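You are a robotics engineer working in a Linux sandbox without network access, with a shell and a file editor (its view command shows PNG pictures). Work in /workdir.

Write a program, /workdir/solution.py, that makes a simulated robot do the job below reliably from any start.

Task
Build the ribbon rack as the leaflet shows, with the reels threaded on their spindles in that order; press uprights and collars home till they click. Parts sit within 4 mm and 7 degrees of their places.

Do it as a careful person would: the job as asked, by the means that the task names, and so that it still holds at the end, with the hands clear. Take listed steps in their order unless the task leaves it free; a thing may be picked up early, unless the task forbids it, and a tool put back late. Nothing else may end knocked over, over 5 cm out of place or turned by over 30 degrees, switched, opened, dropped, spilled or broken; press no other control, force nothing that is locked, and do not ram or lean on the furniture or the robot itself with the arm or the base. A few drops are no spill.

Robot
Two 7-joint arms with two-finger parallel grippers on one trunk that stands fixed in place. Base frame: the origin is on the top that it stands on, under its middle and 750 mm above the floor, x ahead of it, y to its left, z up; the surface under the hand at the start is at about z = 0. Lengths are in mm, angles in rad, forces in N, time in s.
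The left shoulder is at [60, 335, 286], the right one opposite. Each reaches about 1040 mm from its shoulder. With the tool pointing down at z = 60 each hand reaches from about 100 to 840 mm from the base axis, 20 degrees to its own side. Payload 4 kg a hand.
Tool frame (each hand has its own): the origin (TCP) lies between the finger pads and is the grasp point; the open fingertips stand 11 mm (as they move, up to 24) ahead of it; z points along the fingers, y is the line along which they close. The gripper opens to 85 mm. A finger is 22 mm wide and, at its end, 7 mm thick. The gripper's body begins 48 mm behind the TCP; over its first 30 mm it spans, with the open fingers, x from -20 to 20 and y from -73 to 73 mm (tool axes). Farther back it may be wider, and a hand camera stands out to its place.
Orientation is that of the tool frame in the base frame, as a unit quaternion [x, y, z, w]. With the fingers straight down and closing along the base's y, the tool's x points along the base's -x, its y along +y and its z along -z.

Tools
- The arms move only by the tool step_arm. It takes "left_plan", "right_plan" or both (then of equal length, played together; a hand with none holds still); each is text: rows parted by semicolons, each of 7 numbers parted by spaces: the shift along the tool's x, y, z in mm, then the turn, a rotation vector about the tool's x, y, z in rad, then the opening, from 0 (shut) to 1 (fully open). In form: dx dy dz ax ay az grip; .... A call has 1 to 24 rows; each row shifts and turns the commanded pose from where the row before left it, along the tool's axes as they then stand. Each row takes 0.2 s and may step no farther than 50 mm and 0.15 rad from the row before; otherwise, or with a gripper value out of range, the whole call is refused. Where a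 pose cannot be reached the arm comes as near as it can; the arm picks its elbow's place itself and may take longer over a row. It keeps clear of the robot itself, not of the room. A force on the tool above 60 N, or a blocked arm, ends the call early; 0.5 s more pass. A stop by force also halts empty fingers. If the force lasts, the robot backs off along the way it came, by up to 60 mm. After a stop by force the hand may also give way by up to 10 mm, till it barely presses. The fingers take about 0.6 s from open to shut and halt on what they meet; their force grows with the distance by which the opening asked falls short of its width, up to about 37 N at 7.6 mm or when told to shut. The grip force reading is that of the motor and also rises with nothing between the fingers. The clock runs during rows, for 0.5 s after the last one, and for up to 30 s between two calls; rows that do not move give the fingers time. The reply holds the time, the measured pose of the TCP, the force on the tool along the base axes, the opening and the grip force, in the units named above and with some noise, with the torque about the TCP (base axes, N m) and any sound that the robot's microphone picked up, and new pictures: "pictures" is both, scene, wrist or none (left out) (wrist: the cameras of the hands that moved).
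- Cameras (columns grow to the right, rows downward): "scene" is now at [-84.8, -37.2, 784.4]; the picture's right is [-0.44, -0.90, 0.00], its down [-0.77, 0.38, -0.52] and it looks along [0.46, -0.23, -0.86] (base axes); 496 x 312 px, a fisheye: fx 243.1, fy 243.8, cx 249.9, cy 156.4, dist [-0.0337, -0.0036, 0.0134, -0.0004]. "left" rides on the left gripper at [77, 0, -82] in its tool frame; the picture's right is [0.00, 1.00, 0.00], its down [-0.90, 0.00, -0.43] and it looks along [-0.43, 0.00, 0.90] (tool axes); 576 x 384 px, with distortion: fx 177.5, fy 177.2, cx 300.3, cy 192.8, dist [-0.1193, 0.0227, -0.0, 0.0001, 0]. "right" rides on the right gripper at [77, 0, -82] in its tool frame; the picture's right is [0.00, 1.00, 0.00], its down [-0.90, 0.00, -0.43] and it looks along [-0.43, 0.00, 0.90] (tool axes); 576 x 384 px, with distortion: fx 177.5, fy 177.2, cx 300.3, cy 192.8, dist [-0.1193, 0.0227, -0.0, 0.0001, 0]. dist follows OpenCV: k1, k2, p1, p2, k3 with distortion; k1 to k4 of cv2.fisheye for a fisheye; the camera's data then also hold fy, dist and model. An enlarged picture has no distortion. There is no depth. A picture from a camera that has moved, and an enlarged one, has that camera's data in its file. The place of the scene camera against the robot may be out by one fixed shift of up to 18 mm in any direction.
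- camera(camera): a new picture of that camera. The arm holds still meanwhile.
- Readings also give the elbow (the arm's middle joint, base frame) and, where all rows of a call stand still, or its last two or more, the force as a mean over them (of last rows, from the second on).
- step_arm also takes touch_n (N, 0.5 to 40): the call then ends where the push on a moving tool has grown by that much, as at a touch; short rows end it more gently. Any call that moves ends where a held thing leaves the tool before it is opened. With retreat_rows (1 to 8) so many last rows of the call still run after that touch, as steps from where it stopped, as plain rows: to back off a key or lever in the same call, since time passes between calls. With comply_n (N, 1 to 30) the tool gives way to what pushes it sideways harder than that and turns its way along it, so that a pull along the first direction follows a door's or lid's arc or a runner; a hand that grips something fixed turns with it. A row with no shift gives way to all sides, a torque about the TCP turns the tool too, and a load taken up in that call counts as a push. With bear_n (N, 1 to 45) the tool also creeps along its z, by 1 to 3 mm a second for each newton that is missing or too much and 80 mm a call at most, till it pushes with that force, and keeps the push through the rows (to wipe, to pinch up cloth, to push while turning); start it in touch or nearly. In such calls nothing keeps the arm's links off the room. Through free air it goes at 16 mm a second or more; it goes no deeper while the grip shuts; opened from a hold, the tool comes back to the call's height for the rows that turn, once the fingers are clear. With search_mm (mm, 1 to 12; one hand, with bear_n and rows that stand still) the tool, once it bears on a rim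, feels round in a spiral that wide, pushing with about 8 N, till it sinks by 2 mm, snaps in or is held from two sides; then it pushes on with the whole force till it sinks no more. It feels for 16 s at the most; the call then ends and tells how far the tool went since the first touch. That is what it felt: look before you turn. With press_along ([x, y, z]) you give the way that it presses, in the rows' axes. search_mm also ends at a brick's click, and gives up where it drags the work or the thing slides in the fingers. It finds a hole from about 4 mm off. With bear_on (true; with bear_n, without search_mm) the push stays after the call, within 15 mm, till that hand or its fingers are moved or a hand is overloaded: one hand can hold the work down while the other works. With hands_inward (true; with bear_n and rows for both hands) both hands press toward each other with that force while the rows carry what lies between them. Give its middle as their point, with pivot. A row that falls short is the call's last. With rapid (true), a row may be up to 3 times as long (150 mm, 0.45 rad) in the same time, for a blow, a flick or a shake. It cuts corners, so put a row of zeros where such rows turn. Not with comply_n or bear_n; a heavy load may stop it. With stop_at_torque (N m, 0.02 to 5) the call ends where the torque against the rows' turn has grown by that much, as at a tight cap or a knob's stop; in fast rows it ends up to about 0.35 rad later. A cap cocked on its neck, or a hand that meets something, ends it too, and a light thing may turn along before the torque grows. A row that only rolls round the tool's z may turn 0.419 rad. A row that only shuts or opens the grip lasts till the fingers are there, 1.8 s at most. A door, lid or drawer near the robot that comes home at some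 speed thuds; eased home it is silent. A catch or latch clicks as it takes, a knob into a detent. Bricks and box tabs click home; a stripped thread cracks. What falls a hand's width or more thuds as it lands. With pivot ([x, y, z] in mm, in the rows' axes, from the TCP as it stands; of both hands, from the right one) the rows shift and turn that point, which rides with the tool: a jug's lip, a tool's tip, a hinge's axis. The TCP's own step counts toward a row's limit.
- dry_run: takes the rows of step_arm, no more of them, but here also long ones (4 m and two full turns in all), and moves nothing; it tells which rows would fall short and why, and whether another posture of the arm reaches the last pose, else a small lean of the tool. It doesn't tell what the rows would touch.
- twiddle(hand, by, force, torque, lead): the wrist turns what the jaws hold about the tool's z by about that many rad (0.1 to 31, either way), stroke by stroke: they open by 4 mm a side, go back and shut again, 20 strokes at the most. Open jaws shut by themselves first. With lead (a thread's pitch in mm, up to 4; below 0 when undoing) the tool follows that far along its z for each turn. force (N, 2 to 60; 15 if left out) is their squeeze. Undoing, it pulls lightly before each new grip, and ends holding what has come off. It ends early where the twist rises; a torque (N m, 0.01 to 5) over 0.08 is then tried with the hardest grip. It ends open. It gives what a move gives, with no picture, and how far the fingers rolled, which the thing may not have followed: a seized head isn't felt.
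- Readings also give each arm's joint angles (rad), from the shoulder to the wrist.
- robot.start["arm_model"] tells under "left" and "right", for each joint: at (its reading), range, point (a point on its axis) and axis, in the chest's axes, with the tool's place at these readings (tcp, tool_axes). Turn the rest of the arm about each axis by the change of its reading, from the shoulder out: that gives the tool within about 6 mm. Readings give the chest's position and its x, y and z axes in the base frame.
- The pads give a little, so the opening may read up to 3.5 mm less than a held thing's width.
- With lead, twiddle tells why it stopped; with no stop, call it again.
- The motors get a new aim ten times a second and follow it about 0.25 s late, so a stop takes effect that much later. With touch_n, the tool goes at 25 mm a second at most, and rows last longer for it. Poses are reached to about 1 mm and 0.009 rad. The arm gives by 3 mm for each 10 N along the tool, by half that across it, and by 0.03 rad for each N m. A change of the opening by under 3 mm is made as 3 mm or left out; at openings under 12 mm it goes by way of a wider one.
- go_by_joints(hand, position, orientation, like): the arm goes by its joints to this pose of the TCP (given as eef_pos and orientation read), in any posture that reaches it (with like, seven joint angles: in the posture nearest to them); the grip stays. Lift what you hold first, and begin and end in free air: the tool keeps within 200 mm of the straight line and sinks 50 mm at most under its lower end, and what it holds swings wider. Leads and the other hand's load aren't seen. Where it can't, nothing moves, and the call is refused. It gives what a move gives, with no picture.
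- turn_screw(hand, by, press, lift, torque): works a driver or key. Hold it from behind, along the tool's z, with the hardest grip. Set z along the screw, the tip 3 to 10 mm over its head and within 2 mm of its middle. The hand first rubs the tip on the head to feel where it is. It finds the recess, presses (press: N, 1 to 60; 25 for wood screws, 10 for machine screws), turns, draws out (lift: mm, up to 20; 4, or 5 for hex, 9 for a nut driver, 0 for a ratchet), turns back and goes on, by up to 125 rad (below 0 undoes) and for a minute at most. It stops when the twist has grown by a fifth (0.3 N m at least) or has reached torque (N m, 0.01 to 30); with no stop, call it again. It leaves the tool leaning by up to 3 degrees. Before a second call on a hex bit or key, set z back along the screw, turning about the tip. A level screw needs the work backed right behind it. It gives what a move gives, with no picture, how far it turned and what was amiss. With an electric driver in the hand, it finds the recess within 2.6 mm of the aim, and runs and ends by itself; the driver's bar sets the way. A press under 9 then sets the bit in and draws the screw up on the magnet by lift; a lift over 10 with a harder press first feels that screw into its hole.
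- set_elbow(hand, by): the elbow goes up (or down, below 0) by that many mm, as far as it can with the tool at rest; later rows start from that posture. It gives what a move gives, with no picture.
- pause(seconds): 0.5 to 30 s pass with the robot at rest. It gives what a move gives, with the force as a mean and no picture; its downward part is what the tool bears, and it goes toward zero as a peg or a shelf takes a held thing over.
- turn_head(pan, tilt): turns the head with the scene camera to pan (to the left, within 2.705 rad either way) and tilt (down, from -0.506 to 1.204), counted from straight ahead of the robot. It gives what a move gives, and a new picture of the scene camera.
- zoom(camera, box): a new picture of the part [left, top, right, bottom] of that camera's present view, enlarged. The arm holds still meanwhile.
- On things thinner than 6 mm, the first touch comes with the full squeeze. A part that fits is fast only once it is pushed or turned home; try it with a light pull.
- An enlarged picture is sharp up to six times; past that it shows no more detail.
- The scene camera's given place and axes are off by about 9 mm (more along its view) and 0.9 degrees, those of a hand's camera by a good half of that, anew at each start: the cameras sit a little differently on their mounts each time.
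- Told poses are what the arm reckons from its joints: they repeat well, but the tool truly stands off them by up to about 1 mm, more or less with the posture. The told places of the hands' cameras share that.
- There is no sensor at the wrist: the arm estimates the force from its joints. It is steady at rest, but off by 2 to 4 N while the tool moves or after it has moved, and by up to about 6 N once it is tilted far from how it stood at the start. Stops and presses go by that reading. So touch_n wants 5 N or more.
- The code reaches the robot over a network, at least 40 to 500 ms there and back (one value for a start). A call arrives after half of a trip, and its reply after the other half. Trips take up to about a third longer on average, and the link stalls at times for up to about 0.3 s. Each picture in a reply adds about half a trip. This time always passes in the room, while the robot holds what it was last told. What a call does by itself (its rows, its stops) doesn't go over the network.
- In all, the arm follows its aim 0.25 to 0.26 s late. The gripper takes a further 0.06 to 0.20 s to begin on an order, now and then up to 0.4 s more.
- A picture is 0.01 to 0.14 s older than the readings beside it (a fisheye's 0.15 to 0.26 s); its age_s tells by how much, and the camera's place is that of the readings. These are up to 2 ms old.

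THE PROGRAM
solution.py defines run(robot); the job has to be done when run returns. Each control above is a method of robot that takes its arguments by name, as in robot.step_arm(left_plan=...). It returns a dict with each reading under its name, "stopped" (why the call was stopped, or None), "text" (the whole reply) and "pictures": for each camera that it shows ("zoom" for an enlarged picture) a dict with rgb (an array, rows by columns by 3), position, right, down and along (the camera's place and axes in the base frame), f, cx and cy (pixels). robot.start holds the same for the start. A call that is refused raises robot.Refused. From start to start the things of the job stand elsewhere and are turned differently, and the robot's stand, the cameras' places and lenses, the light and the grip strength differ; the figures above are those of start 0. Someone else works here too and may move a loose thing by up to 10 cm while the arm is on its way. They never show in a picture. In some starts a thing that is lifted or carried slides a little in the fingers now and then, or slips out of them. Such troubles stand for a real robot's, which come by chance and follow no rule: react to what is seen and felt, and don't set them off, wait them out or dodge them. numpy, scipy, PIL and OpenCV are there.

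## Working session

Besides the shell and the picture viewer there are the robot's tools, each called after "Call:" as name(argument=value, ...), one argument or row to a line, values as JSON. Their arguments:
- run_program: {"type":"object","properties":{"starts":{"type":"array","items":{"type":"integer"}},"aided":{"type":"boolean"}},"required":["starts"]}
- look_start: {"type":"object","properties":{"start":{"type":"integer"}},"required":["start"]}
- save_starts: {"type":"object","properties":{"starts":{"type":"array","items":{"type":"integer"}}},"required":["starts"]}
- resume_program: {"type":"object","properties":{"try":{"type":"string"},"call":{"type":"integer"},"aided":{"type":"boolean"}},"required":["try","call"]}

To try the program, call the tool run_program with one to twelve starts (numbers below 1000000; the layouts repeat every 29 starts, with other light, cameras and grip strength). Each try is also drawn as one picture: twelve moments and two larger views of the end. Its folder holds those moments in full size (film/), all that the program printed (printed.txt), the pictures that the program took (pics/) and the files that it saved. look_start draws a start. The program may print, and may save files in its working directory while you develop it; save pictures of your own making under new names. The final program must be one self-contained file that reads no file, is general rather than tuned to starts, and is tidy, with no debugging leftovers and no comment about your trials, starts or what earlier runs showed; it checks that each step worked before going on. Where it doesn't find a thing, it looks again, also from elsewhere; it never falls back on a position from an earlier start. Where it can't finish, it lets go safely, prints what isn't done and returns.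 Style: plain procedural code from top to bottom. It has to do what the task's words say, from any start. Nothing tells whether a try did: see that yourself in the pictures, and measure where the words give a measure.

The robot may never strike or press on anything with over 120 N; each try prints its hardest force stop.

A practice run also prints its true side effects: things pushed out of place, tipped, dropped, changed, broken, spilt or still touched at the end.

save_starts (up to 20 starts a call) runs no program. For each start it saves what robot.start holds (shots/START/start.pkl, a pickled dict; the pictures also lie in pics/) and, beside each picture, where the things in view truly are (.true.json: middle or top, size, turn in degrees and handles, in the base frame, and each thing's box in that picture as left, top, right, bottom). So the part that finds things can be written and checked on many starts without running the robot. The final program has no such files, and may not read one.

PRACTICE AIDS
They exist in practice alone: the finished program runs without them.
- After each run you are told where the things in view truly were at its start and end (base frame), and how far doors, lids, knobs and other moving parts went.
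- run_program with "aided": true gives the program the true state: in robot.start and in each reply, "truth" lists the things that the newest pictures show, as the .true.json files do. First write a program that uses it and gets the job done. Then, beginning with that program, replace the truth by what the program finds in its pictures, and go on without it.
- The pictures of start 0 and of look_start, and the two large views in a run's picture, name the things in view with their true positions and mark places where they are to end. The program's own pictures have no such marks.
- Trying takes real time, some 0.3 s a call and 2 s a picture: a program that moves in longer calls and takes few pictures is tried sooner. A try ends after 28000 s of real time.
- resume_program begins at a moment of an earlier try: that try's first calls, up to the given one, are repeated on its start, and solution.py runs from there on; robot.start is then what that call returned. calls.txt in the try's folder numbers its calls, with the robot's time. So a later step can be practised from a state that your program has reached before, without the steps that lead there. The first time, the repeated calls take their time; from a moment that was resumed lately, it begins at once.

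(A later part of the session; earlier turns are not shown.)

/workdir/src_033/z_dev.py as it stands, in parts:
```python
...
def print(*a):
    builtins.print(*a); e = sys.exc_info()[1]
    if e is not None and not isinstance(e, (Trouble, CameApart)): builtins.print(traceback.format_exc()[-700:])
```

View /workdir/runs/034_start1008/film.png

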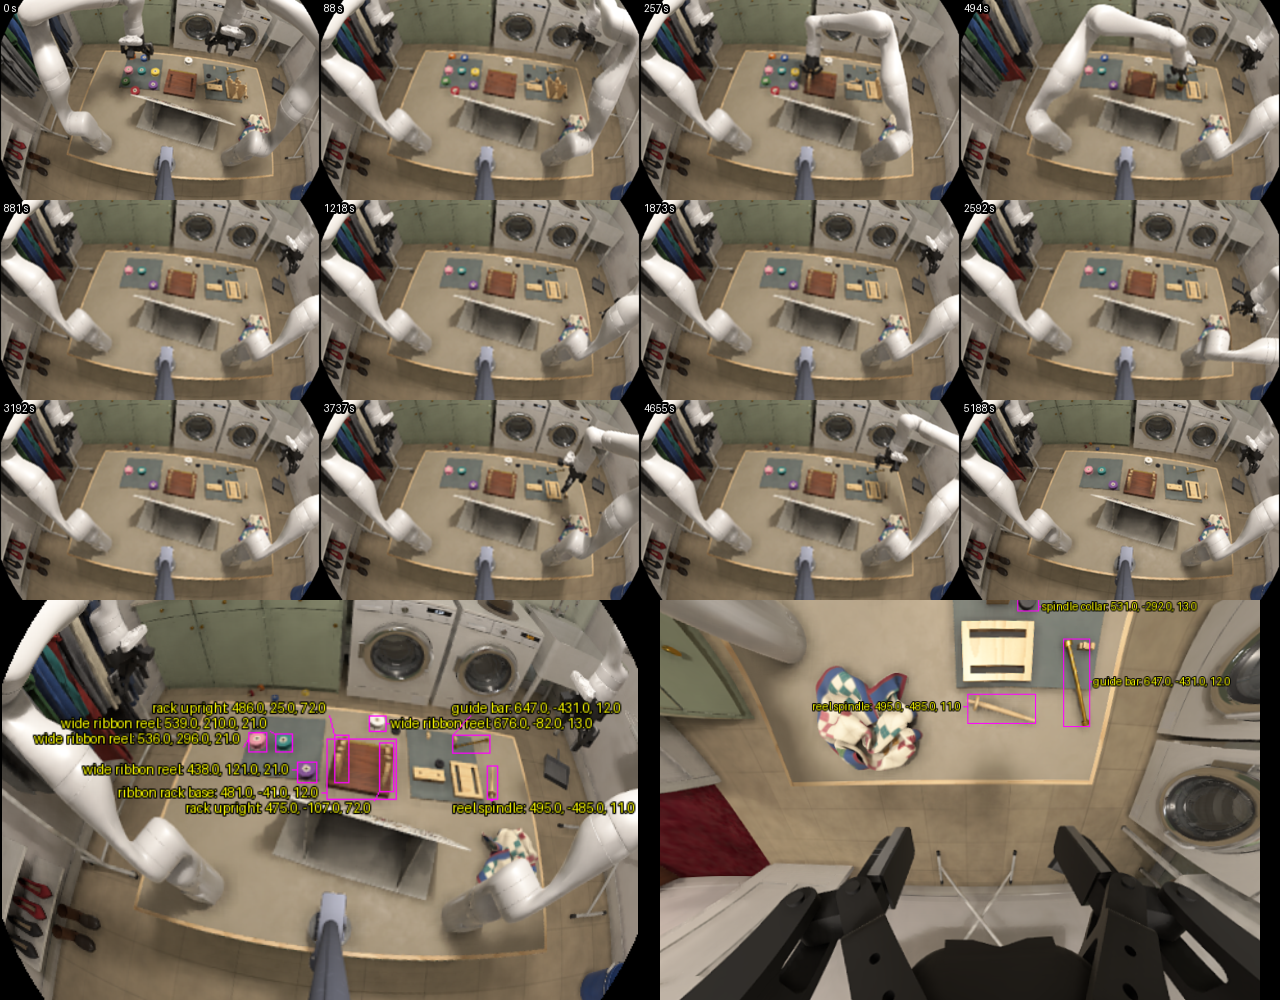

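```bash
cd /workdir; python3 - <<'E'
import cv2,numpy as np,glob
ims=[]
for n in (280,281,299,307,308,310,311,313,314):
    f=f'runs/034_start1008/pics/{n}_zoom.png'
    im=cv2.imread(f)
    if im is None: print('no',n); continue
    im=cv2.resize(im,(432,288)); cv2.putText(im,str(n),(3,15),0,.5,(0,255,255),1); ims.append(im)
while len(ims)%3: ims.append(ims[0]*0)
cv2.imwrite('/tmp/m.png',np.vstack([np.hstack(ims[i:i+3]) for i in range(0,len(ims),3)]))
E
ls runs/034_start1008/pics | grep -E '^(29|30|31)[0-9]_' | tr '\n' ' '
```

```text
no 299
no 308
no 310
no 311
no 313
no 314
293_zoom.json 293_zoom.png 300_zoom.json 300_zoom.png 302_zoom.json 302_zoom.png 307_zoom.json 307_zoom.png 316_zoom.json 316_zoom.png [ WARN:0@0.021] global loadsave.cpp:275 findDecoder imread_('runs/034_start1008/pics/299_zoom.png'): can't open/read file: check file path/integrity
[ WARN:0@0.026] global loadsave.cpp:275 findDecoder imread_('runs/034_start1008/pics/308_zoom.png'): can't open/read file: check file path/integrity
[ WARN:0@0.026] global loadsave.cpp:275 findDecoder imread_('runs/034_start1008/pics/310_zoom.png'): can't open/read file: check file path/integrity
[ WARN:0@0.026] global loadsave.cpp:275 findDecoder imread_('runs/034_start1008/pics/311_zoom.png'): can't open/read file: check file path/integrity
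[ WARN:0@0.026] global loadsave.cpp:275 findDecoder imread_('runs/034_start1008/pics/313_zoom.png'): can't open/read file: check file path/integrity
[ WARN:0@0.026] global loadsave.cpp:275 findDecoder imread_('runs/034_start1008/pics/314_zoom.png'): can't open/read file: check file path/integrity
```

View /tmp/m.png

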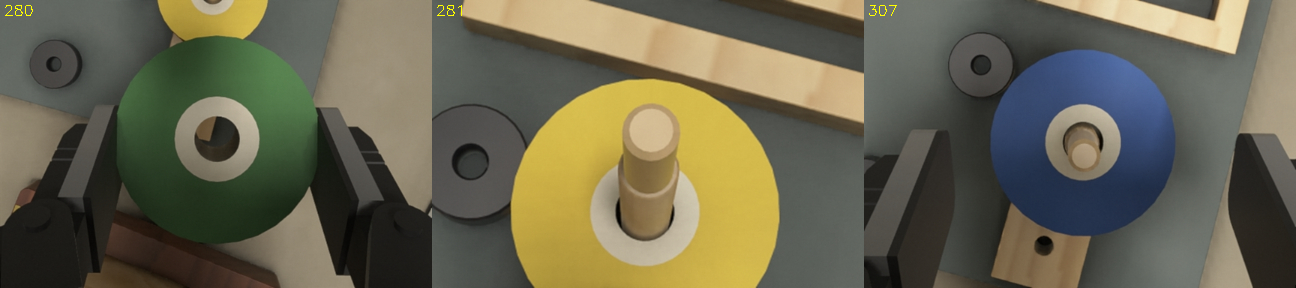

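```bash
cd /workdir; cat > shp.py <<'E'
import cv2,numpy as np,glob,sys,os
# shp.py run first count
fs=sorted(glob.glob(f'runs/{sys.argv[1]}/pics/*.png'),key=lambda f:int(os.path.basename(f).split('_')[0]))
fs=[f for f in fs if int(os.path.basename(f).split('_')[0])>=int(sys.argv[2])][:int(sys.argv[3])]
ims=[]
for f in fs:
    im=cv2.resize(cv2.imread(f),(384,256)); cv2.putText(im,os.path.basename(f),(3,15),0,.5,(0,255,255),1); ims.append(im)
while len(ims)%3: ims.append(ims[0]*0)
cv2.imwrite('/tmp/m.png',np.vstack([np.hstack(ims[i:i+3]) for i in range(0,len(ims),3)]))
E
python3 shp.py 034_start1008 316 9
```

```text
(no output)
```

View /tmp/m.png

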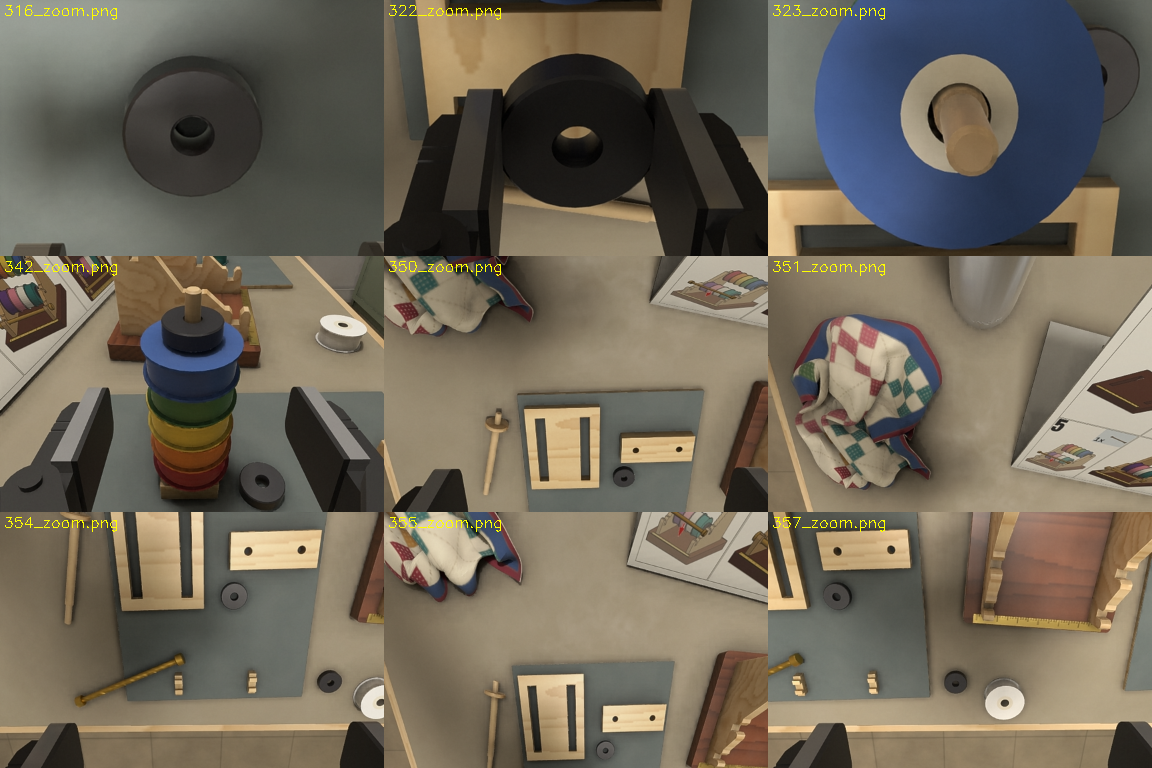

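```bash
cd /workdir; python3 - <<'E'
import cv2,numpy as np,glob,os
ims=[]
for s in (1001,1002,1003,1004,1005,1006,1007,1009,1010,1011,1012):
    fs=sorted(glob.glob(f'runs/034_start{s}/pics/*.png'),key=lambda f:int(os.path.basename(f).split('_')[0]))[-14:]
    best=None
    for f in fs:
        im=cv2.imread(f); h=cv2.cvtColor(im,cv2.COLOR_BGR2HSV).astype(int)
        sc=min(((abs(h[...,0]-c)<8)&(h[...,1]>70)&(h[...,2]>40)).sum() for c in (53,86,110,141))
        if best is None or sc>best[0]: best=(sc,im)
    im=cv2.resize(best[1],(384,256)); cv2.putText(im,str(s),(3,15),0,.5,(0,255,255),1); ims.append(im)
while len(ims)%4: ims.append(ims[0]*0)
cv2.imwrite('/tmp/m.png',np.vstack([np.hstack(ims[i:i+4]) for i in range(0,len(ims),4)]))
E
```

```text
(no output)
```

View /tmp/m.png

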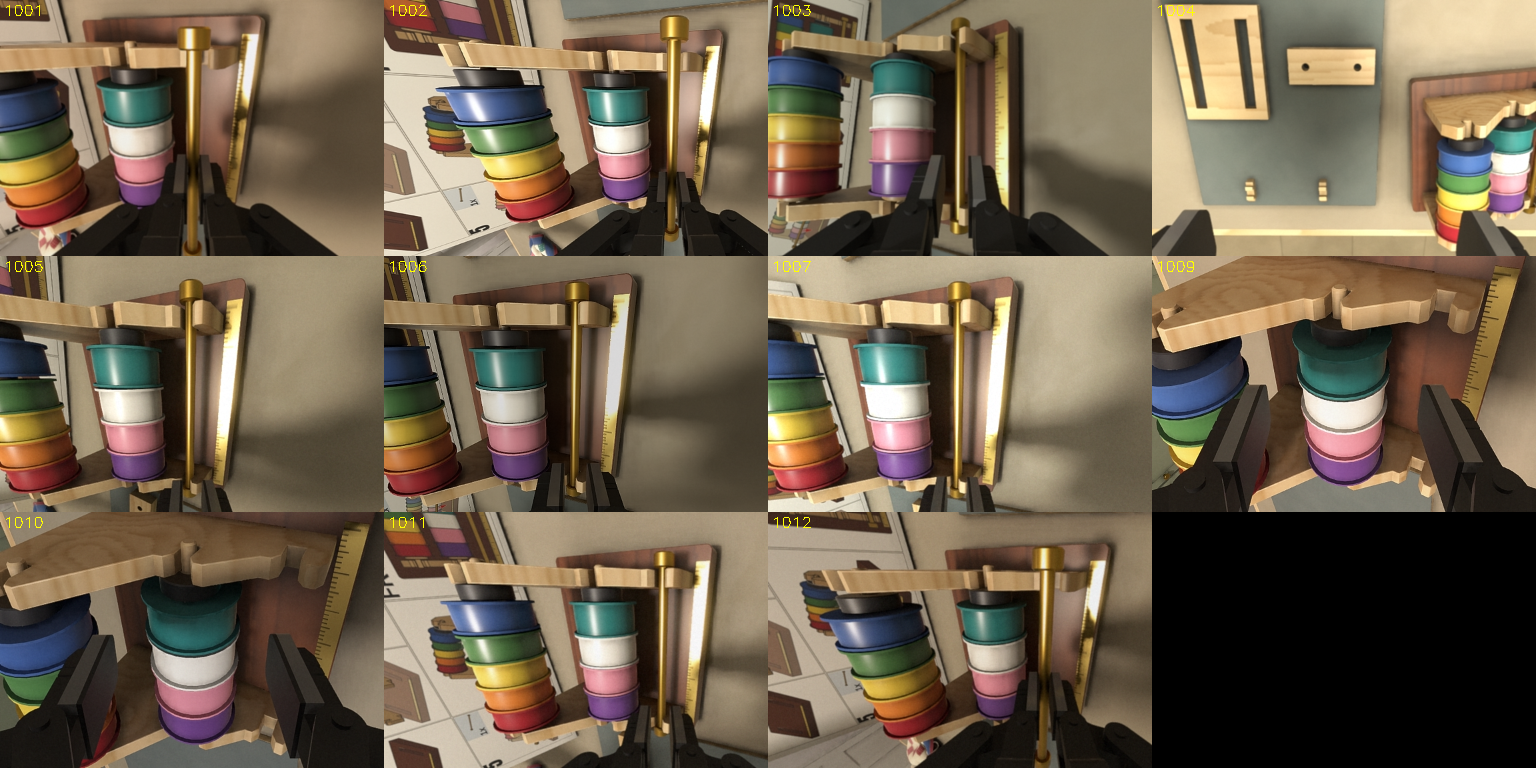

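Call:
run_program(
  starts=[1013,1014,1015,1016,1017,1018,1019,1020,1021,1022,1023,1024],
)

```text
start 1013: the program ran to its end; ended at 1199 s after 576 calls; force stops 0; side effects: none; picture: runs/035_start1013/film.png
truly, at the start (base frame, mm): ribbon rack base middle [521.0, -68.0, 12.0], turned 91.0 degrees; reel spindle middle [569.0, -463.0, 11.0], turned 102.0 degrees; narrow ribbon reel middle [390.0, 210.0, 14.0], turned 115.0 degrees; narrow ribbon reel middle [686.0, 288.0, 14.0], turned -77.0 degrees; narrow ribbon reel middle [540.0, 124.0, 18.0], turned 90.0 degrees; narrow ribbon reel middle [472.0, 296.0, 18.0], turned -87.0 degrees; narrow ribbon reel middle [626.0, 210.0, 18.0], turned 90.0 degrees; reel spindle middle [486.0, -217.0, 84.0], turned 91.0 degrees; wide ribbon reel middle [399.0, 111.0, 18.0], turned -158.0 degrees; wide ribbon reel middle [600.0, 293.0, 21.0], turned 33.0 degrees; wide ribbon reel middle [672.0, 89.0, 19.0], turned 144.0 degrees; wide ribbon reel middle [540.0, 210.0, 21.0], turned 90.0 degrees; guide bar middle [658.0, -308.0, 24.0], turned 91.0 degrees; rack upright middle [493.0, -407.0, 69.0], turned 91.0 degrees; rack upright middle [491.0, -347.0, 69.0], turned 91.0 degrees; spindle collar middle [577.0, -280.0, 13.0], turned 91.0 degrees
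truly, at the end (base frame, mm): ribbon rack base middle [519.0, -68.0, 12.0], turned 91.0 degrees; reel spindle middle [530.0, -69.0, 69.0], turned 1.0 degrees; narrow ribbon reel middle [468.0, -112.0, 118.0], turned -179.0 degrees; narrow ribbon reel middle [467.0, -92.0, 118.0], turned -179.0 degrees; narrow ribbon reel middle [467.0, -72.0, 118.0], turned 1.0 degrees; narrow ribbon reel middle [466.0, -52.0, 118.0], turned -179.0 degrees; narrow ribbon reel middle [467.0, -31.0, 118.0], turned 1.0 degrees; reel spindle middle [467.0, -68.0, 119.0], turned 1.0 degrees; wide ribbon reel middle [530.0, -110.0, 68.0], turned -179.0 degrees; wide ribbon reel middle [530.0, -83.0, 68.0], turned -179.0 degrees; wide ribbon reel middle [530.0, -58.0, 68.0], turned 1.0 degrees; wide ribbon reel middle [530.0, -33.0, 68.0], turned 1.0 degrees; guide bar middle [578.0, -67.0, 50.0], turned 91.0 degrees; rack upright middle [519.0, -134.0, 72.0], turned 91.0 degrees; rack upright middle [518.0, -2.0, 72.0], turned 91.0 degrees; spindle collar middle [466.0, -15.0, 119.0], turned 1.0 degrees
Looking again: the green slipped out.
Looking again: the purple is not where it was.
The rack is built.

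start 1014: the program ran to its end; ended at 1030 s after 526 calls; force stops 0; side effects: none; picture: runs/035_start1014/film.png
truly, at the start (base frame, mm): ribbon rack base middle [507.0, -47.0, 12.0], turned 91.0 degrees; reel spindle middle [613.0, -334.0, 19.0], turned -170.0 degrees; narrow ribbon reel middle [490.0, 200.0, 18.0], turned -89.0 degrees; narrow ribbon reel middle [692.0, 300.0, 14.0], turned 19.0 degrees; narrow ribbon reel middle [540.0, 124.0, 18.0], turned 90.0 degrees; narrow ribbon reel middle [419.0, 314.0, 18.0], turned -105.0 degrees; narrow ribbon reel middle [684.0, 201.0, 15.0], turned 166.0 degrees; reel spindle middle [517.0, -218.0, 17.0], turned -156.0 degrees; wide ribbon reel middle [431.0, 99.0, 21.0], turned -104.0 degrees; wide ribbon reel middle [540.0, 296.0, 21.0], turned 90.0 degrees; wide ribbon reel middle [668.0, -41.0, 13.0], turned -107.0 degrees; wide ribbon reel middle [580.0, 205.0, 21.0], turned -83.0 degrees; guide bar middle [705.0, -311.0, 8.0], turned -80.0 degrees; rack upright middle [483.0, -405.0, 69.0], turned 90.0 degrees; rack upright middle [483.0, -345.0, 69.0], turned 90.0 degrees; spindle collar middle [643.0, -431.0, 13.0], turned -29.0 degrees
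truly, at the end (base frame, mm): ribbon rack base middle [506.0, -47.0, 12.0], turned 91.0 degrees; reel spindle middle [518.0, -46.0, 69.0], turned 1.0 degrees; narrow ribbon reel middle [455.0, -91.0, 118.0], turned 1.0 degrees; narrow ribbon reel middle [455.0, -71.0, 118.0], turned 1.0 degrees; narrow ribbon reel middle [454.0, -51.0, 118.0], turned -179.0 degrees; narrow ribbon reel middle [454.0, -31.0, 118.0], turned -179.0 degrees; narrow ribbon reel middle [454.0, -10.0, 118.0], turned -179.0 degrees; reel spindle middle [454.0, -48.0, 119.0], turned -179.0 degrees; wide ribbon reel middle [519.0, -87.0, 68.0], turned -179.0 degrees; wide ribbon reel middle [518.0, -62.0, 68.0], turned 1.0 degrees; wide ribbon reel middle [518.0, -37.0, 68.0], turned -179.0 degrees; wide ribbon reel middle [517.0, -11.0, 68.0], turned -179.0 degrees; guide bar middle [565.0, -45.0, 50.0], turned -89.0 degrees; rack upright middle [507.0, -113.0, 72.0], turned 91.0 degrees; rack upright middle [504.0, 19.0, 72.0], turned 91.0 degrees; spindle collar middle [516.0, 7.0, 69.0], turned -179.0 degrees
The rack is built.

start 1015: the program ran to its end; ended at 1051 s after 545 calls; force stops 0; side effects: none; picture: runs/035_start1015/film.png
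truly, at the start (base frame, mm): ribbon rack base middle [455.0, -42.0, 12.0], turned 103.0 degrees; reel spindle middle [561.0, -292.0, 19.0], turned 32.0 degrees; narrow ribbon reel middle [454.0, 210.0, 18.0], turned 90.0 degrees; narrow ribbon reel middle [626.0, 296.0, 18.0], turned 90.0 degrees; narrow ribbon reel middle [540.0, 124.0, 18.0], turned 90.0 degrees; narrow ribbon reel middle [454.0, 296.0, 18.0], turned 90.0 degrees; narrow ribbon reel middle [658.0, 217.0, 18.0], turned 83.0 degrees; reel spindle middle [480.0, -215.0, 84.0], turned 90.0 degrees; wide ribbon reel middle [422.0, 124.0, 21.0], turned 167.0 degrees; wide ribbon reel middle [540.0, 296.0, 21.0], turned 90.0 degrees; wide ribbon reel middle [664.0, 16.0, 13.0], turned 145.0 degrees; wide ribbon reel middle [540.0, 210.0, 21.0], turned 90.0 degrees; guide bar middle [650.0, -310.0, 24.0], turned 90.0 degrees; rack upright middle [483.0, -405.0, 69.0], turned 90.0 degrees; rack upright middle [483.0, -345.0, 69.0], turned 90.0 degrees; spindle collar middle [608.0, -401.0, 13.0], turned -90.0 degrees
truly, at the end (base frame, mm): ribbon rack base middle [455.0, -42.0, 12.0], turned 102.0 degrees; reel spindle middle [465.0, -39.0, 69.0], turned -168.0 degrees; narrow ribbon reel middle [414.0, -94.0, 118.0], turned -168.0 degrees; narrow ribbon reel middle [410.0, -75.0, 118.0], turned -168.0 degrees; narrow ribbon reel middle [406.0, -55.0, 118.0], turned -168.0 degrees; narrow ribbon reel middle [401.0, -36.0, 118.0], turned -168.0 degrees; narrow ribbon reel middle [397.0, -15.0, 118.0], turned 13.0 degrees; reel spindle middle [405.0, -52.0, 119.0], turned -168.0 degrees; wide ribbon reel middle [474.0, -79.0, 68.0], turned 12.0 degrees; wide ribbon reel middle [468.0, -55.0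, 68.0], turned 12.0 degrees; wide ribbon reel middle [463.0, -30.0, 68.0], turned 12.0 degrees; wide ribbon reel middle [458.0, -5.0, 68.0], turned 12.0 degrees; guide bar middle [512.0, -30.0, 50.0], turned 102.0 degrees; rack upright middle [468.0, -106.0, 72.0], turned 102.0 degrees; rack upright middle [440.0, 23.0, 72.0], turned 102.0 degrees; spindle collar middle [393.0, 0.0, 119.0], turned 12.0 degrees
Looking again: the collar 2 is not where it was.
The rack is built.

start 1016: the program ran to its end; ended at 1136 s after 553 calls; force stops 0; side effects: none; picture: runs/035_start1016/film.png
truly, at the start (base frame, mm): ribbon rack base middle [478.0, -55.0, 12.0], turned 81.0 degrees; reel spindle middle [601.0, -211.0, 18.0], turned -49.0 degrees; narrow ribbon reel middle [465.0, 199.0, 18.0], turned 106.0 degrees; narrow ribbon reel middle [642.0, 308.0, 18.0], turned -160.0 degrees; narrow ribbon reel middle [540.0, 124.0, 18.0], turned 90.0 degrees; narrow ribbon reel middle [449.0, 305.0, 18.0], turned -20.0 degrees; narrow ribbon reel middle [681.0, 207.0, 15.0], turned 7.0 degrees; reel spindle middle [480.0, -215.0, 84.0], turned 90.0 degrees; wide ribbon reel middle [402.0, 110.0, 18.0], turned -49.0 degrees; wide ribbon reel middle [540.0, 296.0, 21.0], turned 90.0 degrees; wide ribbon reel middle [678.0, 27.0, 13.0], turned 55.0 degrees; wide ribbon reel middle [540.0, 210.0, 21.0], turned 90.0 degrees; guide bar middle [596.0, -323.0, 16.0], turned -79.0 degrees; rack upright middle [483.0, -405.0, 69.0], turned 90.0 degrees; rack upright middle [483.0, -345.0, 69.0], turned 90.0 degrees; spindle collar middle [714.0, -328.0, 5.0], turned 168.0 degrees
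truly, at the end (base frame, mm): ribbon rack base middle [478.0, -55.0, 12.0], turned 81.0 degrees; reel spindle middle [490.0, -56.0, 69.0], turned -9.0 degrees; narrow ribbon reel middle [422.0, -90.0, 118.0], turned 171.0 degrees; narrow ribbon reel middle [424.0, -70.0, 118.0], turned 171.0 degrees; narrow ribbon reel middle [427.0, -50.0, 118.0], turned 171.0 degrees; narrow ribbon reel middle [431.0, -30.0, 118.0], turned -9.0 degrees; narrow ribbon reel middle [434.0, -9.0, 118.0], turned -10.0 degrees; reel spindle middle [428.0, -47.0, 119.0], turned 171.0 degrees; wide ribbon reel middle [484.0, -96.0, 68.0], turned -9.0 degrees; wide ribbon reel middle [488.0, -71.0, 68.0], turned 171.0 degrees; wide ribbon reel middle [491.0, -47.0, 68.0], turned -9.0 degrees; wide ribbon reel middle [495.0, -21.0, 68.0], turned 171.0 degrees; guide bar middle [537.0, -64.0, 50.0], turned -99.0 degrees; rack upright middle [468.0, -120.0, 72.0], turned 81.0 degrees; rack upright middle [488.0, 10.0, 72.0], turned 81.0 degrees; spindle collar middle [498.0, -3.0, 69.0], turned 171.0 degrees
Looking again: the fingers missed the teal.
The rack is built.

start 1017: the program ran to its end; ended at 1090 s after 505 calls; force stops 0; side effects: none; picture: runs/035_start1017/film.png
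truly, at the start (base frame, mm): ribbon rack base middle [480.0, -55.0, 12.0], turned 87.0 degrees; reel spindle middle [483.0, -278.0, 84.0], turned 90.0 degrees; narrow ribbon reel middle [418.0, 223.0, 18.0], turned 0.0 degrees; narrow ribbon reel middle [626.0, 296.0, 18.0], turned 90.0 degrees; narrow ribbon reel middle [566.0, 130.0, 18.0], turned -71.0 degrees; narrow ribbon reel middle [404.0, 307.0, 16.0], turned 39.0 degrees; narrow ribbon reel middle [631.0, 228.0, 18.0], turned 1.0 degrees; reel spindle middle [483.0, -218.0, 84.0], turned 90.0 degrees; wide ribbon reel middle [373.0, 128.0, 13.0], turned 95.0 degrees; wide ribbon reel middle [540.0, 296.0, 21.0], turned 90.0 degrees; wide ribbon reel middle [668.0, 69.0, 17.0], turned -163.0 degrees; wide ribbon reel middle [540.0, 210.0, 21.0], turned 90.0 degrees; guide bar middle [638.0, -388.0, 14.0], turned 117.0 degrees; rack upright middle [487.0, -408.0, 69.0], turned 90.0 degrees; rack upright middle [487.0, -348.0, 69.0], turned 90.0 degrees; spindle collar middle [573.0, -282.0, 13.0], turned 90.0 degrees
truly, at the end (base frame, mm): ribbon rack base middle [479.0, -56.0, 12.0], turned 87.0 degrees; reel spindle middle [427.0, -52.0, 119.0], turned -3.0 degrees; narrow ribbon reel middle [424.0, -95.0, 118.0], turned -3.0 degrees; narrow ribbon reel middle [425.0, -75.0, 118.0], turned -3.0 degrees; narrow ribbon reel middle [426.0, -55.0, 118.0], turned -3.0 degrees; narrow ribbon reel middle [428.0, -35.0, 118.0], turned -3.0 degrees; narrow ribbon reel middle [429.0, -14.0, 118.0], turned -3.0 degrees; reel spindle middle [490.0, -56.0, 69.0], turned 177.0 degrees; wide ribbon reel middle [488.0, -97.0, 68.0], turned -3.0 degrees; wide ribbon reel middle [489.0, -72.0, 68.0], turned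 -3.0 degrees; wide ribbon reel middle [490.0, -47.0, 68.0], turned -3.0 degrees; wide ribbon reel middle [492.0, -21.0, 68.0], turned -3.0 degrees; guide bar middle [537.0, -58.0, 50.0], turned 87.0 degrees; rack upright middle [474.0, -122.0, 72.0], turned 87.0 degrees; rack upright middle [482.0, 10.0, 72.0], turned 87.0 degrees; spindle collar middle [493.0, -2.0, 69.0], turned -3.0 degrees
The rack is built.

start 1018: the program ran to its end; ended at 1077 s after 599 calls; force stops 0; side effects: none; picture: runs/035_start1018/film.png
truly, at the start (base frame, mm): ribbon rack base middle [583.0, -66.0, 12.0], turned 176.0 degrees; reel spindle middle [471.0, -283.0, 84.0], turned 95.0 degrees; narrow ribbon reel middle [454.0, 210.0, 18.0], turned 90.0 degrees; narrow ribbon reel middle [705.0, 287.0, 10.0], turned 17.0 degrees; narrow ribbon reel middle [540.0, 124.0, 18.0], turned 90.0 degrees; narrow ribbon reel middle [454.0, 296.0, 18.0], turned 90.0 degrees; narrow ribbon reel middle [626.0, 210.0, 18.0], turned 90.0 degrees; reel spindle middle [466.0, -223.0, 84.0], turned 95.0 degrees; wide ribbon reel middle [345.0, 202.0, 13.0], turned 132.0 degrees; wide ribbon reel middle [540.0, 296.0, 21.0], turned 90.0 degrees; wide ribbon reel middle [628.0, 79.0, 19.0], turned -40.0 degrees; wide ribbon reel middle [540.0, 210.0, 21.0], turned 90.0 degrees; guide bar middle [686.0, -295.0, 12.0], turned -65.0 degrees; rack upright middle [485.0, -412.0, 69.0], turned 95.0 degrees; rack upright middle [480.0, -353.0, 69.0], turned 95.0 degrees; spindle collar middle [688.0, -348.0, 10.0], turned -71.0 degrees
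truly, at the end (base frame, mm): ribbon rack base middle [583.0, -66.0, 12.0], turned 175.0 degrees; reel spindle middle [578.0, -117.0, 119.0], turned -95.0 degrees; narrow ribbon reel middle [621.0, -121.0, 118.0], turned -95.0 degrees; narrow ribbon reel middle [601.0, -119.0, 118.0], turned 85.0 degrees; narrow ribbon reel middle [581.0, -117.0, 118.0], turned 85.0 degrees; narrow ribbon reel middle [561.0, -116.0, 118.0], turned -95.0 degrees; narrow ribbon reel middle [540.0, -114.0, 118.0], turned 84.0 degrees; reel spindle middle [584.0, -55.0, 69.0], turned -95.0 degrees; wide ribbon reel middle [625.0, -58.0, 68.0], turned -95.0 degrees; wide ribbon reel middle [600.0, -56.0, 68.0], turned -95.0 degrees; wide ribbon reel middle [575.0, -54.0, 68.0], turned 85.0 degrees; wide ribbon reel middle [548.0, -52.0, 68.0], turned -95.0 degrees; guide bar middle [587.0, -8.0, 50.0], turned -5.0 degrees; rack upright middle [649.0, -72.0, 72.0], turned 175.0 degrees; rack upright middle [517.0, -61.0, 72.0], turned 175.0 degrees; spindle collar middle [530.0, -50.0, 69.0], turned 85.0 degrees
Looking again: the purple slipped out.
Looking again: the lower roll slipped out.
The rack is built.

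start 1019: the program ran to its end; ended at 1013 s after 522 calls; force stops 0; side effects: none; picture: runs/035_start1019/film.png
truly, at the start (base frame, mm): ribbon rack base middle [507.0, -52.0, 12.0], turned 81.0 degrees; reel spindle middle [407.0, -461.0, 11.0], turned 80.0 degrees; narrow ribbon reel middle [454.0, 210.0, 18.0], turned 90.0 degrees; narrow ribbon reel middle [648.0, 315.0, 18.0], turned -64.0 degrees; narrow ribbon reel middle [552.0, 171.0, 18.0], turned -77.0 degrees; narrow ribbon reel middle [454.0, 296.0, 18.0], turned 90.0 degrees; narrow ribbon reel middle [664.0, 187.0, 18.0], turned 11.0 degrees; reel spindle middle [480.0, -215.0, 84.0], turned 90.0 degrees; wide ribbon reel middle [394.0, 127.0, 17.0], turned -16.0 degrees; wide ribbon reel middle [540.0, 296.0, 21.0], turned 90.0 degrees; wide ribbon reel middle [668.0, 26.0, 13.0], turned -136.0 degrees; wide ribbon reel middle [381.0, 267.0, 13.0], turned 3.0 degrees; guide bar middle [606.0, -334.0, 19.0], turned 110.0 degrees; rack upright middle [483.0, -405.0, 69.0], turned 90.0 degrees; rack upright middle [483.0, -345.0, 69.0], turned 90.0 degrees; spindle collar middle [570.0, -280.0, 13.0], turned 90.0 degrees
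truly, at the end (base frame, mm): ribbon rack base middle [508.0, -50.0, 12.0], turned 81.0 degrees; narrow ribbon reel middle [450.0, -85.0, 118.0], turned -9.0 degrees; narrow ribbon reel middle [453.0, -65.0, 118.0], turned -9.0 degrees; narrow ribbon reel middle [456.0, -45.0, 118.0], turned 171.0 degrees; narrow ribbon reel middle [459.0, -25.0, 118.0], turned -9.0 degrees; narrow ribbon reel middle [462.0, -4.0, 118.0], turned -9.0 degrees; reel spindle middle [457.0, -42.0, 119.0], turned -9.0 degrees; wide ribbon reel middle [513.0, -91.0, 68.0], turned 171.0 degrees; wide ribbon reel middle [517.0, -67.0, 68.0], turned -9.0 degrees; wide ribbon reel middle [521.0, -42.0, 68.0], turned 171.0 degrees; wide ribbon reel middle [525.0, -16.0, 68.0], turned -8.0 degrees; guide bar middle [566.0, -58.0, 50.0], turned 82.0 degrees; rack upright middle [497.0, -115.0, 72.0], turned 81.0 degrees; rack upright middle [517.0, 15.0, 72.0], turned 81.0 degrees; spindle collar middle [528.0, 2.0, 69.0], turned -9.0 degrees; spindle collar middle [465.0, 11.0, 119.0], turned -9.0 degrees
The rack is built.

start 1020: the program ran to its end; ended at 1101 s after 557 calls; force stops 0; side effects: none; picture: runs/035_start1020/film.png
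truly, at the start (base frame, mm): ribbon rack base middle [527.0, -53.0, 12.0], turned 95.0 degrees; reel spindle middle [548.0, -268.0, 19.0], turned -164.0 degrees; narrow ribbon reel middle [444.0, 200.0, 18.0], turned 166.0 degrees; narrow ribbon reel middle [708.0, 213.0, 10.0], turned 0.0 degrees; narrow ribbon reel middle [540.0, 124.0, 18.0], turned 90.0 degrees; narrow ribbon reel middle [454.0, 314.0, 18.0], turned -73.0 degrees; narrow ribbon reel middle [626.0, 210.0, 18.0], turned 90.0 degrees; reel spindle middle [480.0, -215.0, 84.0], turned 90.0 degrees; wide ribbon reel middle [450.0, 104.0, 21.0], turned 82.0 degrees; wide ribbon reel middle [582.0, 309.0, 21.0], turned 123.0 degrees; wide ribbon reel middle [675.0, -113.0, 13.0], turned -18.0 degrees; wide ribbon reel middle [540.0, 210.0, 21.0], turned 90.0 degrees; guide bar middle [690.0, -320.0, 8.0], turned -88.0 degrees; rack upright middle [483.0, -405.0, 69.0], turned 90.0 degrees; rack upright middle [483.0, -345.0, 69.0], turned 90.0 degrees; spindle collar middle [610.0, -417.0, 13.0], turned -9.0 degrees
truly, at the end (base frame, mm): ribbon rack base middle [525.0, -51.0, 12.0], turned 95.0 degrees; reel spindle middle [536.0, -49.0, 69.0], turned 5.0 degrees; narrow ribbon reel middle [478.0, -99.0, 118.0], turned -175.0 degrees; narrow ribbon reel middle [477.0, -79.0, 118.0], turned 5.0 degrees; narrow ribbon reel middle [475.0, -59.0, 118.0], turned 5.0 degrees; narrow ribbon reel middle [473.0, -39.0, 118.0], turned 5.0 degrees; narrow ribbon reel middle [471.0, -18.0, 118.0], turned -175.0 degrees; reel spindle middle [474.0, -56.0, 119.0], turned 5.0 degrees; wide ribbon reel middle [540.0, -90.0, 68.0], turned 5.0 degrees; wide ribbon reel middle [538.0, -65.0, 68.0], turned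 5.0 degrees; wide ribbon reel middle [536.0, -40.0, 68.0], turned -175.0 degrees; wide ribbon reel middle [533.0, -14.0, 68.0], turned 5.0 degrees; guide bar middle [584.0, -46.0, 50.0], turned -85.0 degrees; rack upright middle [531.0, -117.0, 72.0], turned 95.0 degrees; rack upright middle [519.0, 15.0, 72.0], turned 95.0 degrees; spindle collar middle [470.0, -2.0, 119.0], turned 5.0 degrees
Looking again: something is in the way of the bar.
The rack is built.

start 1021: the program ran to its end; ended at 949 s after 517 calls; force stops 0; side effects: none; picture: runs/035_start1021/film.png
truly, at the start (base frame, mm): ribbon rack base middle [504.0, -143.0, 12.0], turned 9.0 degrees; reel spindle middle [694.0, -426.0, 15.0], turned 20.0 degrees; narrow ribbon reel middle [427.0, 119.0, 18.0], turned -77.0 degrees; narrow ribbon reel middle [664.0, 215.0, 18.0], turned -145.0 degrees; narrow ribbon reel middle [540.0, 24.0, 18.0], turned 90.0 degrees; narrow ribbon reel middle [454.0, 196.0, 18.0], turned 90.0 degrees; narrow ribbon reel middle [661.0, 106.0, 18.0], turned -75.0 degrees; reel spindle middle [480.0, -315.0, 84.0], turned 90.0 degrees; wide ribbon reel middle [430.0, 14.0, 21.0], turned -129.0 degrees; wide ribbon reel middle [540.0, 196.0, 21.0], turned 90.0 degrees; wide ribbon reel middle [705.0, -96.0, 13.0], turned -43.0 degrees; wide ribbon reel middle [540.0, 110.0, 21.0], turned 90.0 degrees; guide bar middle [650.0, -410.0, 24.0], turned 90.0 degrees; rack upright middle [483.0, -505.0, 69.0], turned 90.0 degrees; rack upright middle [483.0, -445.0, 69.0], turned 90.0 degrees; spindle collar middle [609.0, -422.0, 13.0], turned -117.0 degrees
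truly, at the end (base frame, mm): ribbon rack base middle [505.0, -143.0, 12.0], turned 8.0 degrees; reel spindle middle [508.0, -153.0, 69.0], turned 98.0 degrees; narrow ribbon reel middle [455.0, -97.0, 118.0], turned -82.0 degrees; narrow ribbon reel middle [475.0, -95.0, 118.0], turned 98.0 degrees; narrow ribbon reel middle [495.0, -92.0, 118.0], turned 98.0 degrees; narrow ribbon reel middle [515.0, -89.0, 118.0], turned 98.0 degrees; narrow ribbon reel middle [536.0, -85.0, 118.0], turned -82.0 degrees; reel spindle middle [499.0, -91.0, 119.0], turned 98.0 degrees; wide ribbon reel middle [467.0, -159.0, 68.0], turned -82.0 degrees; wide ribbon reel middle [492.0, -156.0, 68.0], turned 98.0 degrees; wide ribbon reel middle [516.0, -152.0, 68.0], turned -82.0 degrees; wide ribbon reel middle [543.0, -148.0, 68.0], turned 98.0 degrees; guide bar middle [514.0, -200.0, 50.0], turned 8.0 degrees; rack upright middle [440.0, -152.0, 72.0], turned 8.0 degrees; rack upright middle [570.0, -133.0, 72.0], turned 8.0 degrees; spindle collar middle [552.0, -83.0, 119.0], turned 98.0 degrees
The rack is built.

start 1022: the program ran to its end; ended at 1102 s after 547 calls; force stops 0; side effects: none; picture: runs/035_start1022/film.png
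truly, at the start (base frame, mm): ribbon rack base middle [467.0, -95.0, 12.0], turned 83.0 degrees; reel spindle middle [595.0, -422.0, 19.0], turned 33.0 degrees; narrow ribbon reel middle [454.0, 160.0, 18.0], turned 90.0 degrees; narrow ribbon reel middle [707.0, 254.0, 10.0], turned 139.0 degrees; narrow ribbon reel middle [540.0, 74.0, 18.0], turned 90.0 degrees; narrow ribbon reel middle [411.0, 249.0, 17.0], turned -47.0 degrees; narrow ribbon reel middle [705.0, 146.0, 10.0], turned 77.0 degrees; reel spindle middle [480.0, -265.0, 84.0], turned 90.0 degrees; wide ribbon reel middle [432.0, 74.0, 21.0], turned -126.0 degrees; wide ribbon reel middle [548.0, 258.0, 21.0], turned 37.0 degrees; wide ribbon reel middle [678.0, -178.0, 13.0], turned 172.0 degrees; wide ribbon reel middle [613.0, 152.0, 21.0], turned -114.0 degrees; guide bar middle [650.0, -360.0, 24.0], turned 90.0 degrees; rack upright middle [483.0, -455.0, 69.0], turned 90.0 degrees; rack upright middle [483.0, -395.0, 69.0], turned 90.0 degrees; spindle collar middle [704.0, -409.0, 5.0], turned -6.0 degrees
truly, at the end (base frame, mm): ribbon rack base middle [467.0, -94.0, 12.0], turned 83.0 degrees; reel spindle middle [477.0, -96.0, 69.0], turned -7.0 degrees; narrow ribbon reel middle [410.0, -130.0, 118.0], turned -7.0 degrees; narrow ribbon reel middle [412.0, -111.0, 118.0], turned 173.0 degrees; narrow ribbon reel middle [415.0, -91.0, 118.0], turned -7.0 degrees; narrow ribbon reel middle [417.0, -71.0, 118.0], turned -7.0 degrees; narrow ribbon reel middle [420.0, -50.0, 118.0], turned -7.0 degrees; reel spindle middle [415.0, -87.0, 119.0], turned -7.0 degrees; wide ribbon reel middle [473.0, -136.0, 68.0], turned 173.0 degrees; wide ribbon reel middle [476.0, -111.0, 68.0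], turned -7.0 degrees; wide ribbon reel middle [478.0, -87.0, 68.0], turned 173.0 degrees; wide ribbon reel middle [482.0, -60.0, 68.0], turned 173.0 degrees; guide bar middle [525.0, -100.0, 50.0], turned 84.0 degrees; rack upright middle [459.0, -160.0, 72.0], turned 83.0 degrees; rack upright middle [474.0, -29.0, 72.0], turned 83.0 degrees; spindle collar middle [421.0, -34.0, 119.0], turned -7.0 degrees
Looking again: the bar slipped out.
The rack is built.

start 1023: the program ran to its end; ended at 1077 s after 527 calls; force stops 0; side effects: none; picture: runs/035_start1023/film.png
truly, at the start (base frame, mm): ribbon rack base middle [536.0, -64.0, 12.0], turned -169.0 degrees; reel spindle middle [594.0, -390.0, 14.0], turned -160.0 degrees; narrow ribbon reel middle [396.0, 197.0, 15.0], turned -90.0 degrees; narrow ribbon reel middle [626.0, 296.0, 18.0], turned 90.0 degrees; narrow ribbon reel middle [540.0, 124.0, 18.0], turned 90.0 degrees; narrow ribbon reel middle [454.0, 296.0, 18.0], turned 90.0 degrees; narrow ribbon reel middle [688.0, 199.0, 14.0], turned 106.0 degrees; reel spindle middle [480.0, -215.0, 84.0], turned 90.0 degrees; wide ribbon reel middle [398.0, 91.0, 17.0], turned -75.0 degrees; wide ribbon reel middle [540.0, 296.0, 21.0], turned 90.0 degrees; wide ribbon reel middle [705.0, -96.0, 13.0], turned 12.0 degrees; wide ribbon reel middle [547.0, 199.0, 21.0], turned -74.0 degrees; guide bar middle [442.0, -457.0, 8.0], turned 167.0 degrees; rack upright middle [483.0, -405.0, 69.0], turned 90.0 degrees; rack upright middle [483.0, -345.0, 69.0], turned 90.0 degrees; spindle collar middle [692.0, -398.0, 9.0], turned 72.0 degrees
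truly, at the end (base frame, mm): ribbon rack base middle [537.0, -66.0, 12.0], turned -170.0 degrees; reel spindle middle [535.0, -55.0, 69.0], turned -80.0 degrees; narrow ribbon reel middle [589.0, -108.0, 118.0], turned 100.0 degrees; narrow ribbon reel middle [569.0, -112.0, 118.0], turned 100.0 degrees; narrow ribbon reel middle [550.0, -116.0, 118.0], turned 100.0 degrees; narrow ribbon reel middle [530.0, -119.0, 118.0], turned 100.0 degrees; narrow ribbon reel middle [509.0, -123.0, 118.0], turned 100.0 degrees; reel spindle middle [546.0, -116.0, 119.0], turned 100.0 degrees; wide ribbon reel middle [575.0, -48.0, 68.0], turned 100.0 degrees; wide ribbon reel middle [551.0, -53.0, 68.0], turned -80.0 degrees; wide ribbon reel middle [526.0, -57.0, 68.0], turned 100.0 degrees; wide ribbon reel middle [500.0, -62.0, 68.0], turned 99.0 degrees; guide bar middle [528.0, -8.0, 50.0], turned -170.0 degrees; rack upright middle [602.0, -55.0, 72.0], turned -170.0 degrees; rack upright middle [473.0, -78.0, 72.0], turned -170.0 degrees; spindle collar middle [482.0, -65.0, 69.0], turned -80.0 degrees
Looking again: the red is not where it was.
The rack is built.

start 1024: the simulator could not run this start; take another
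```

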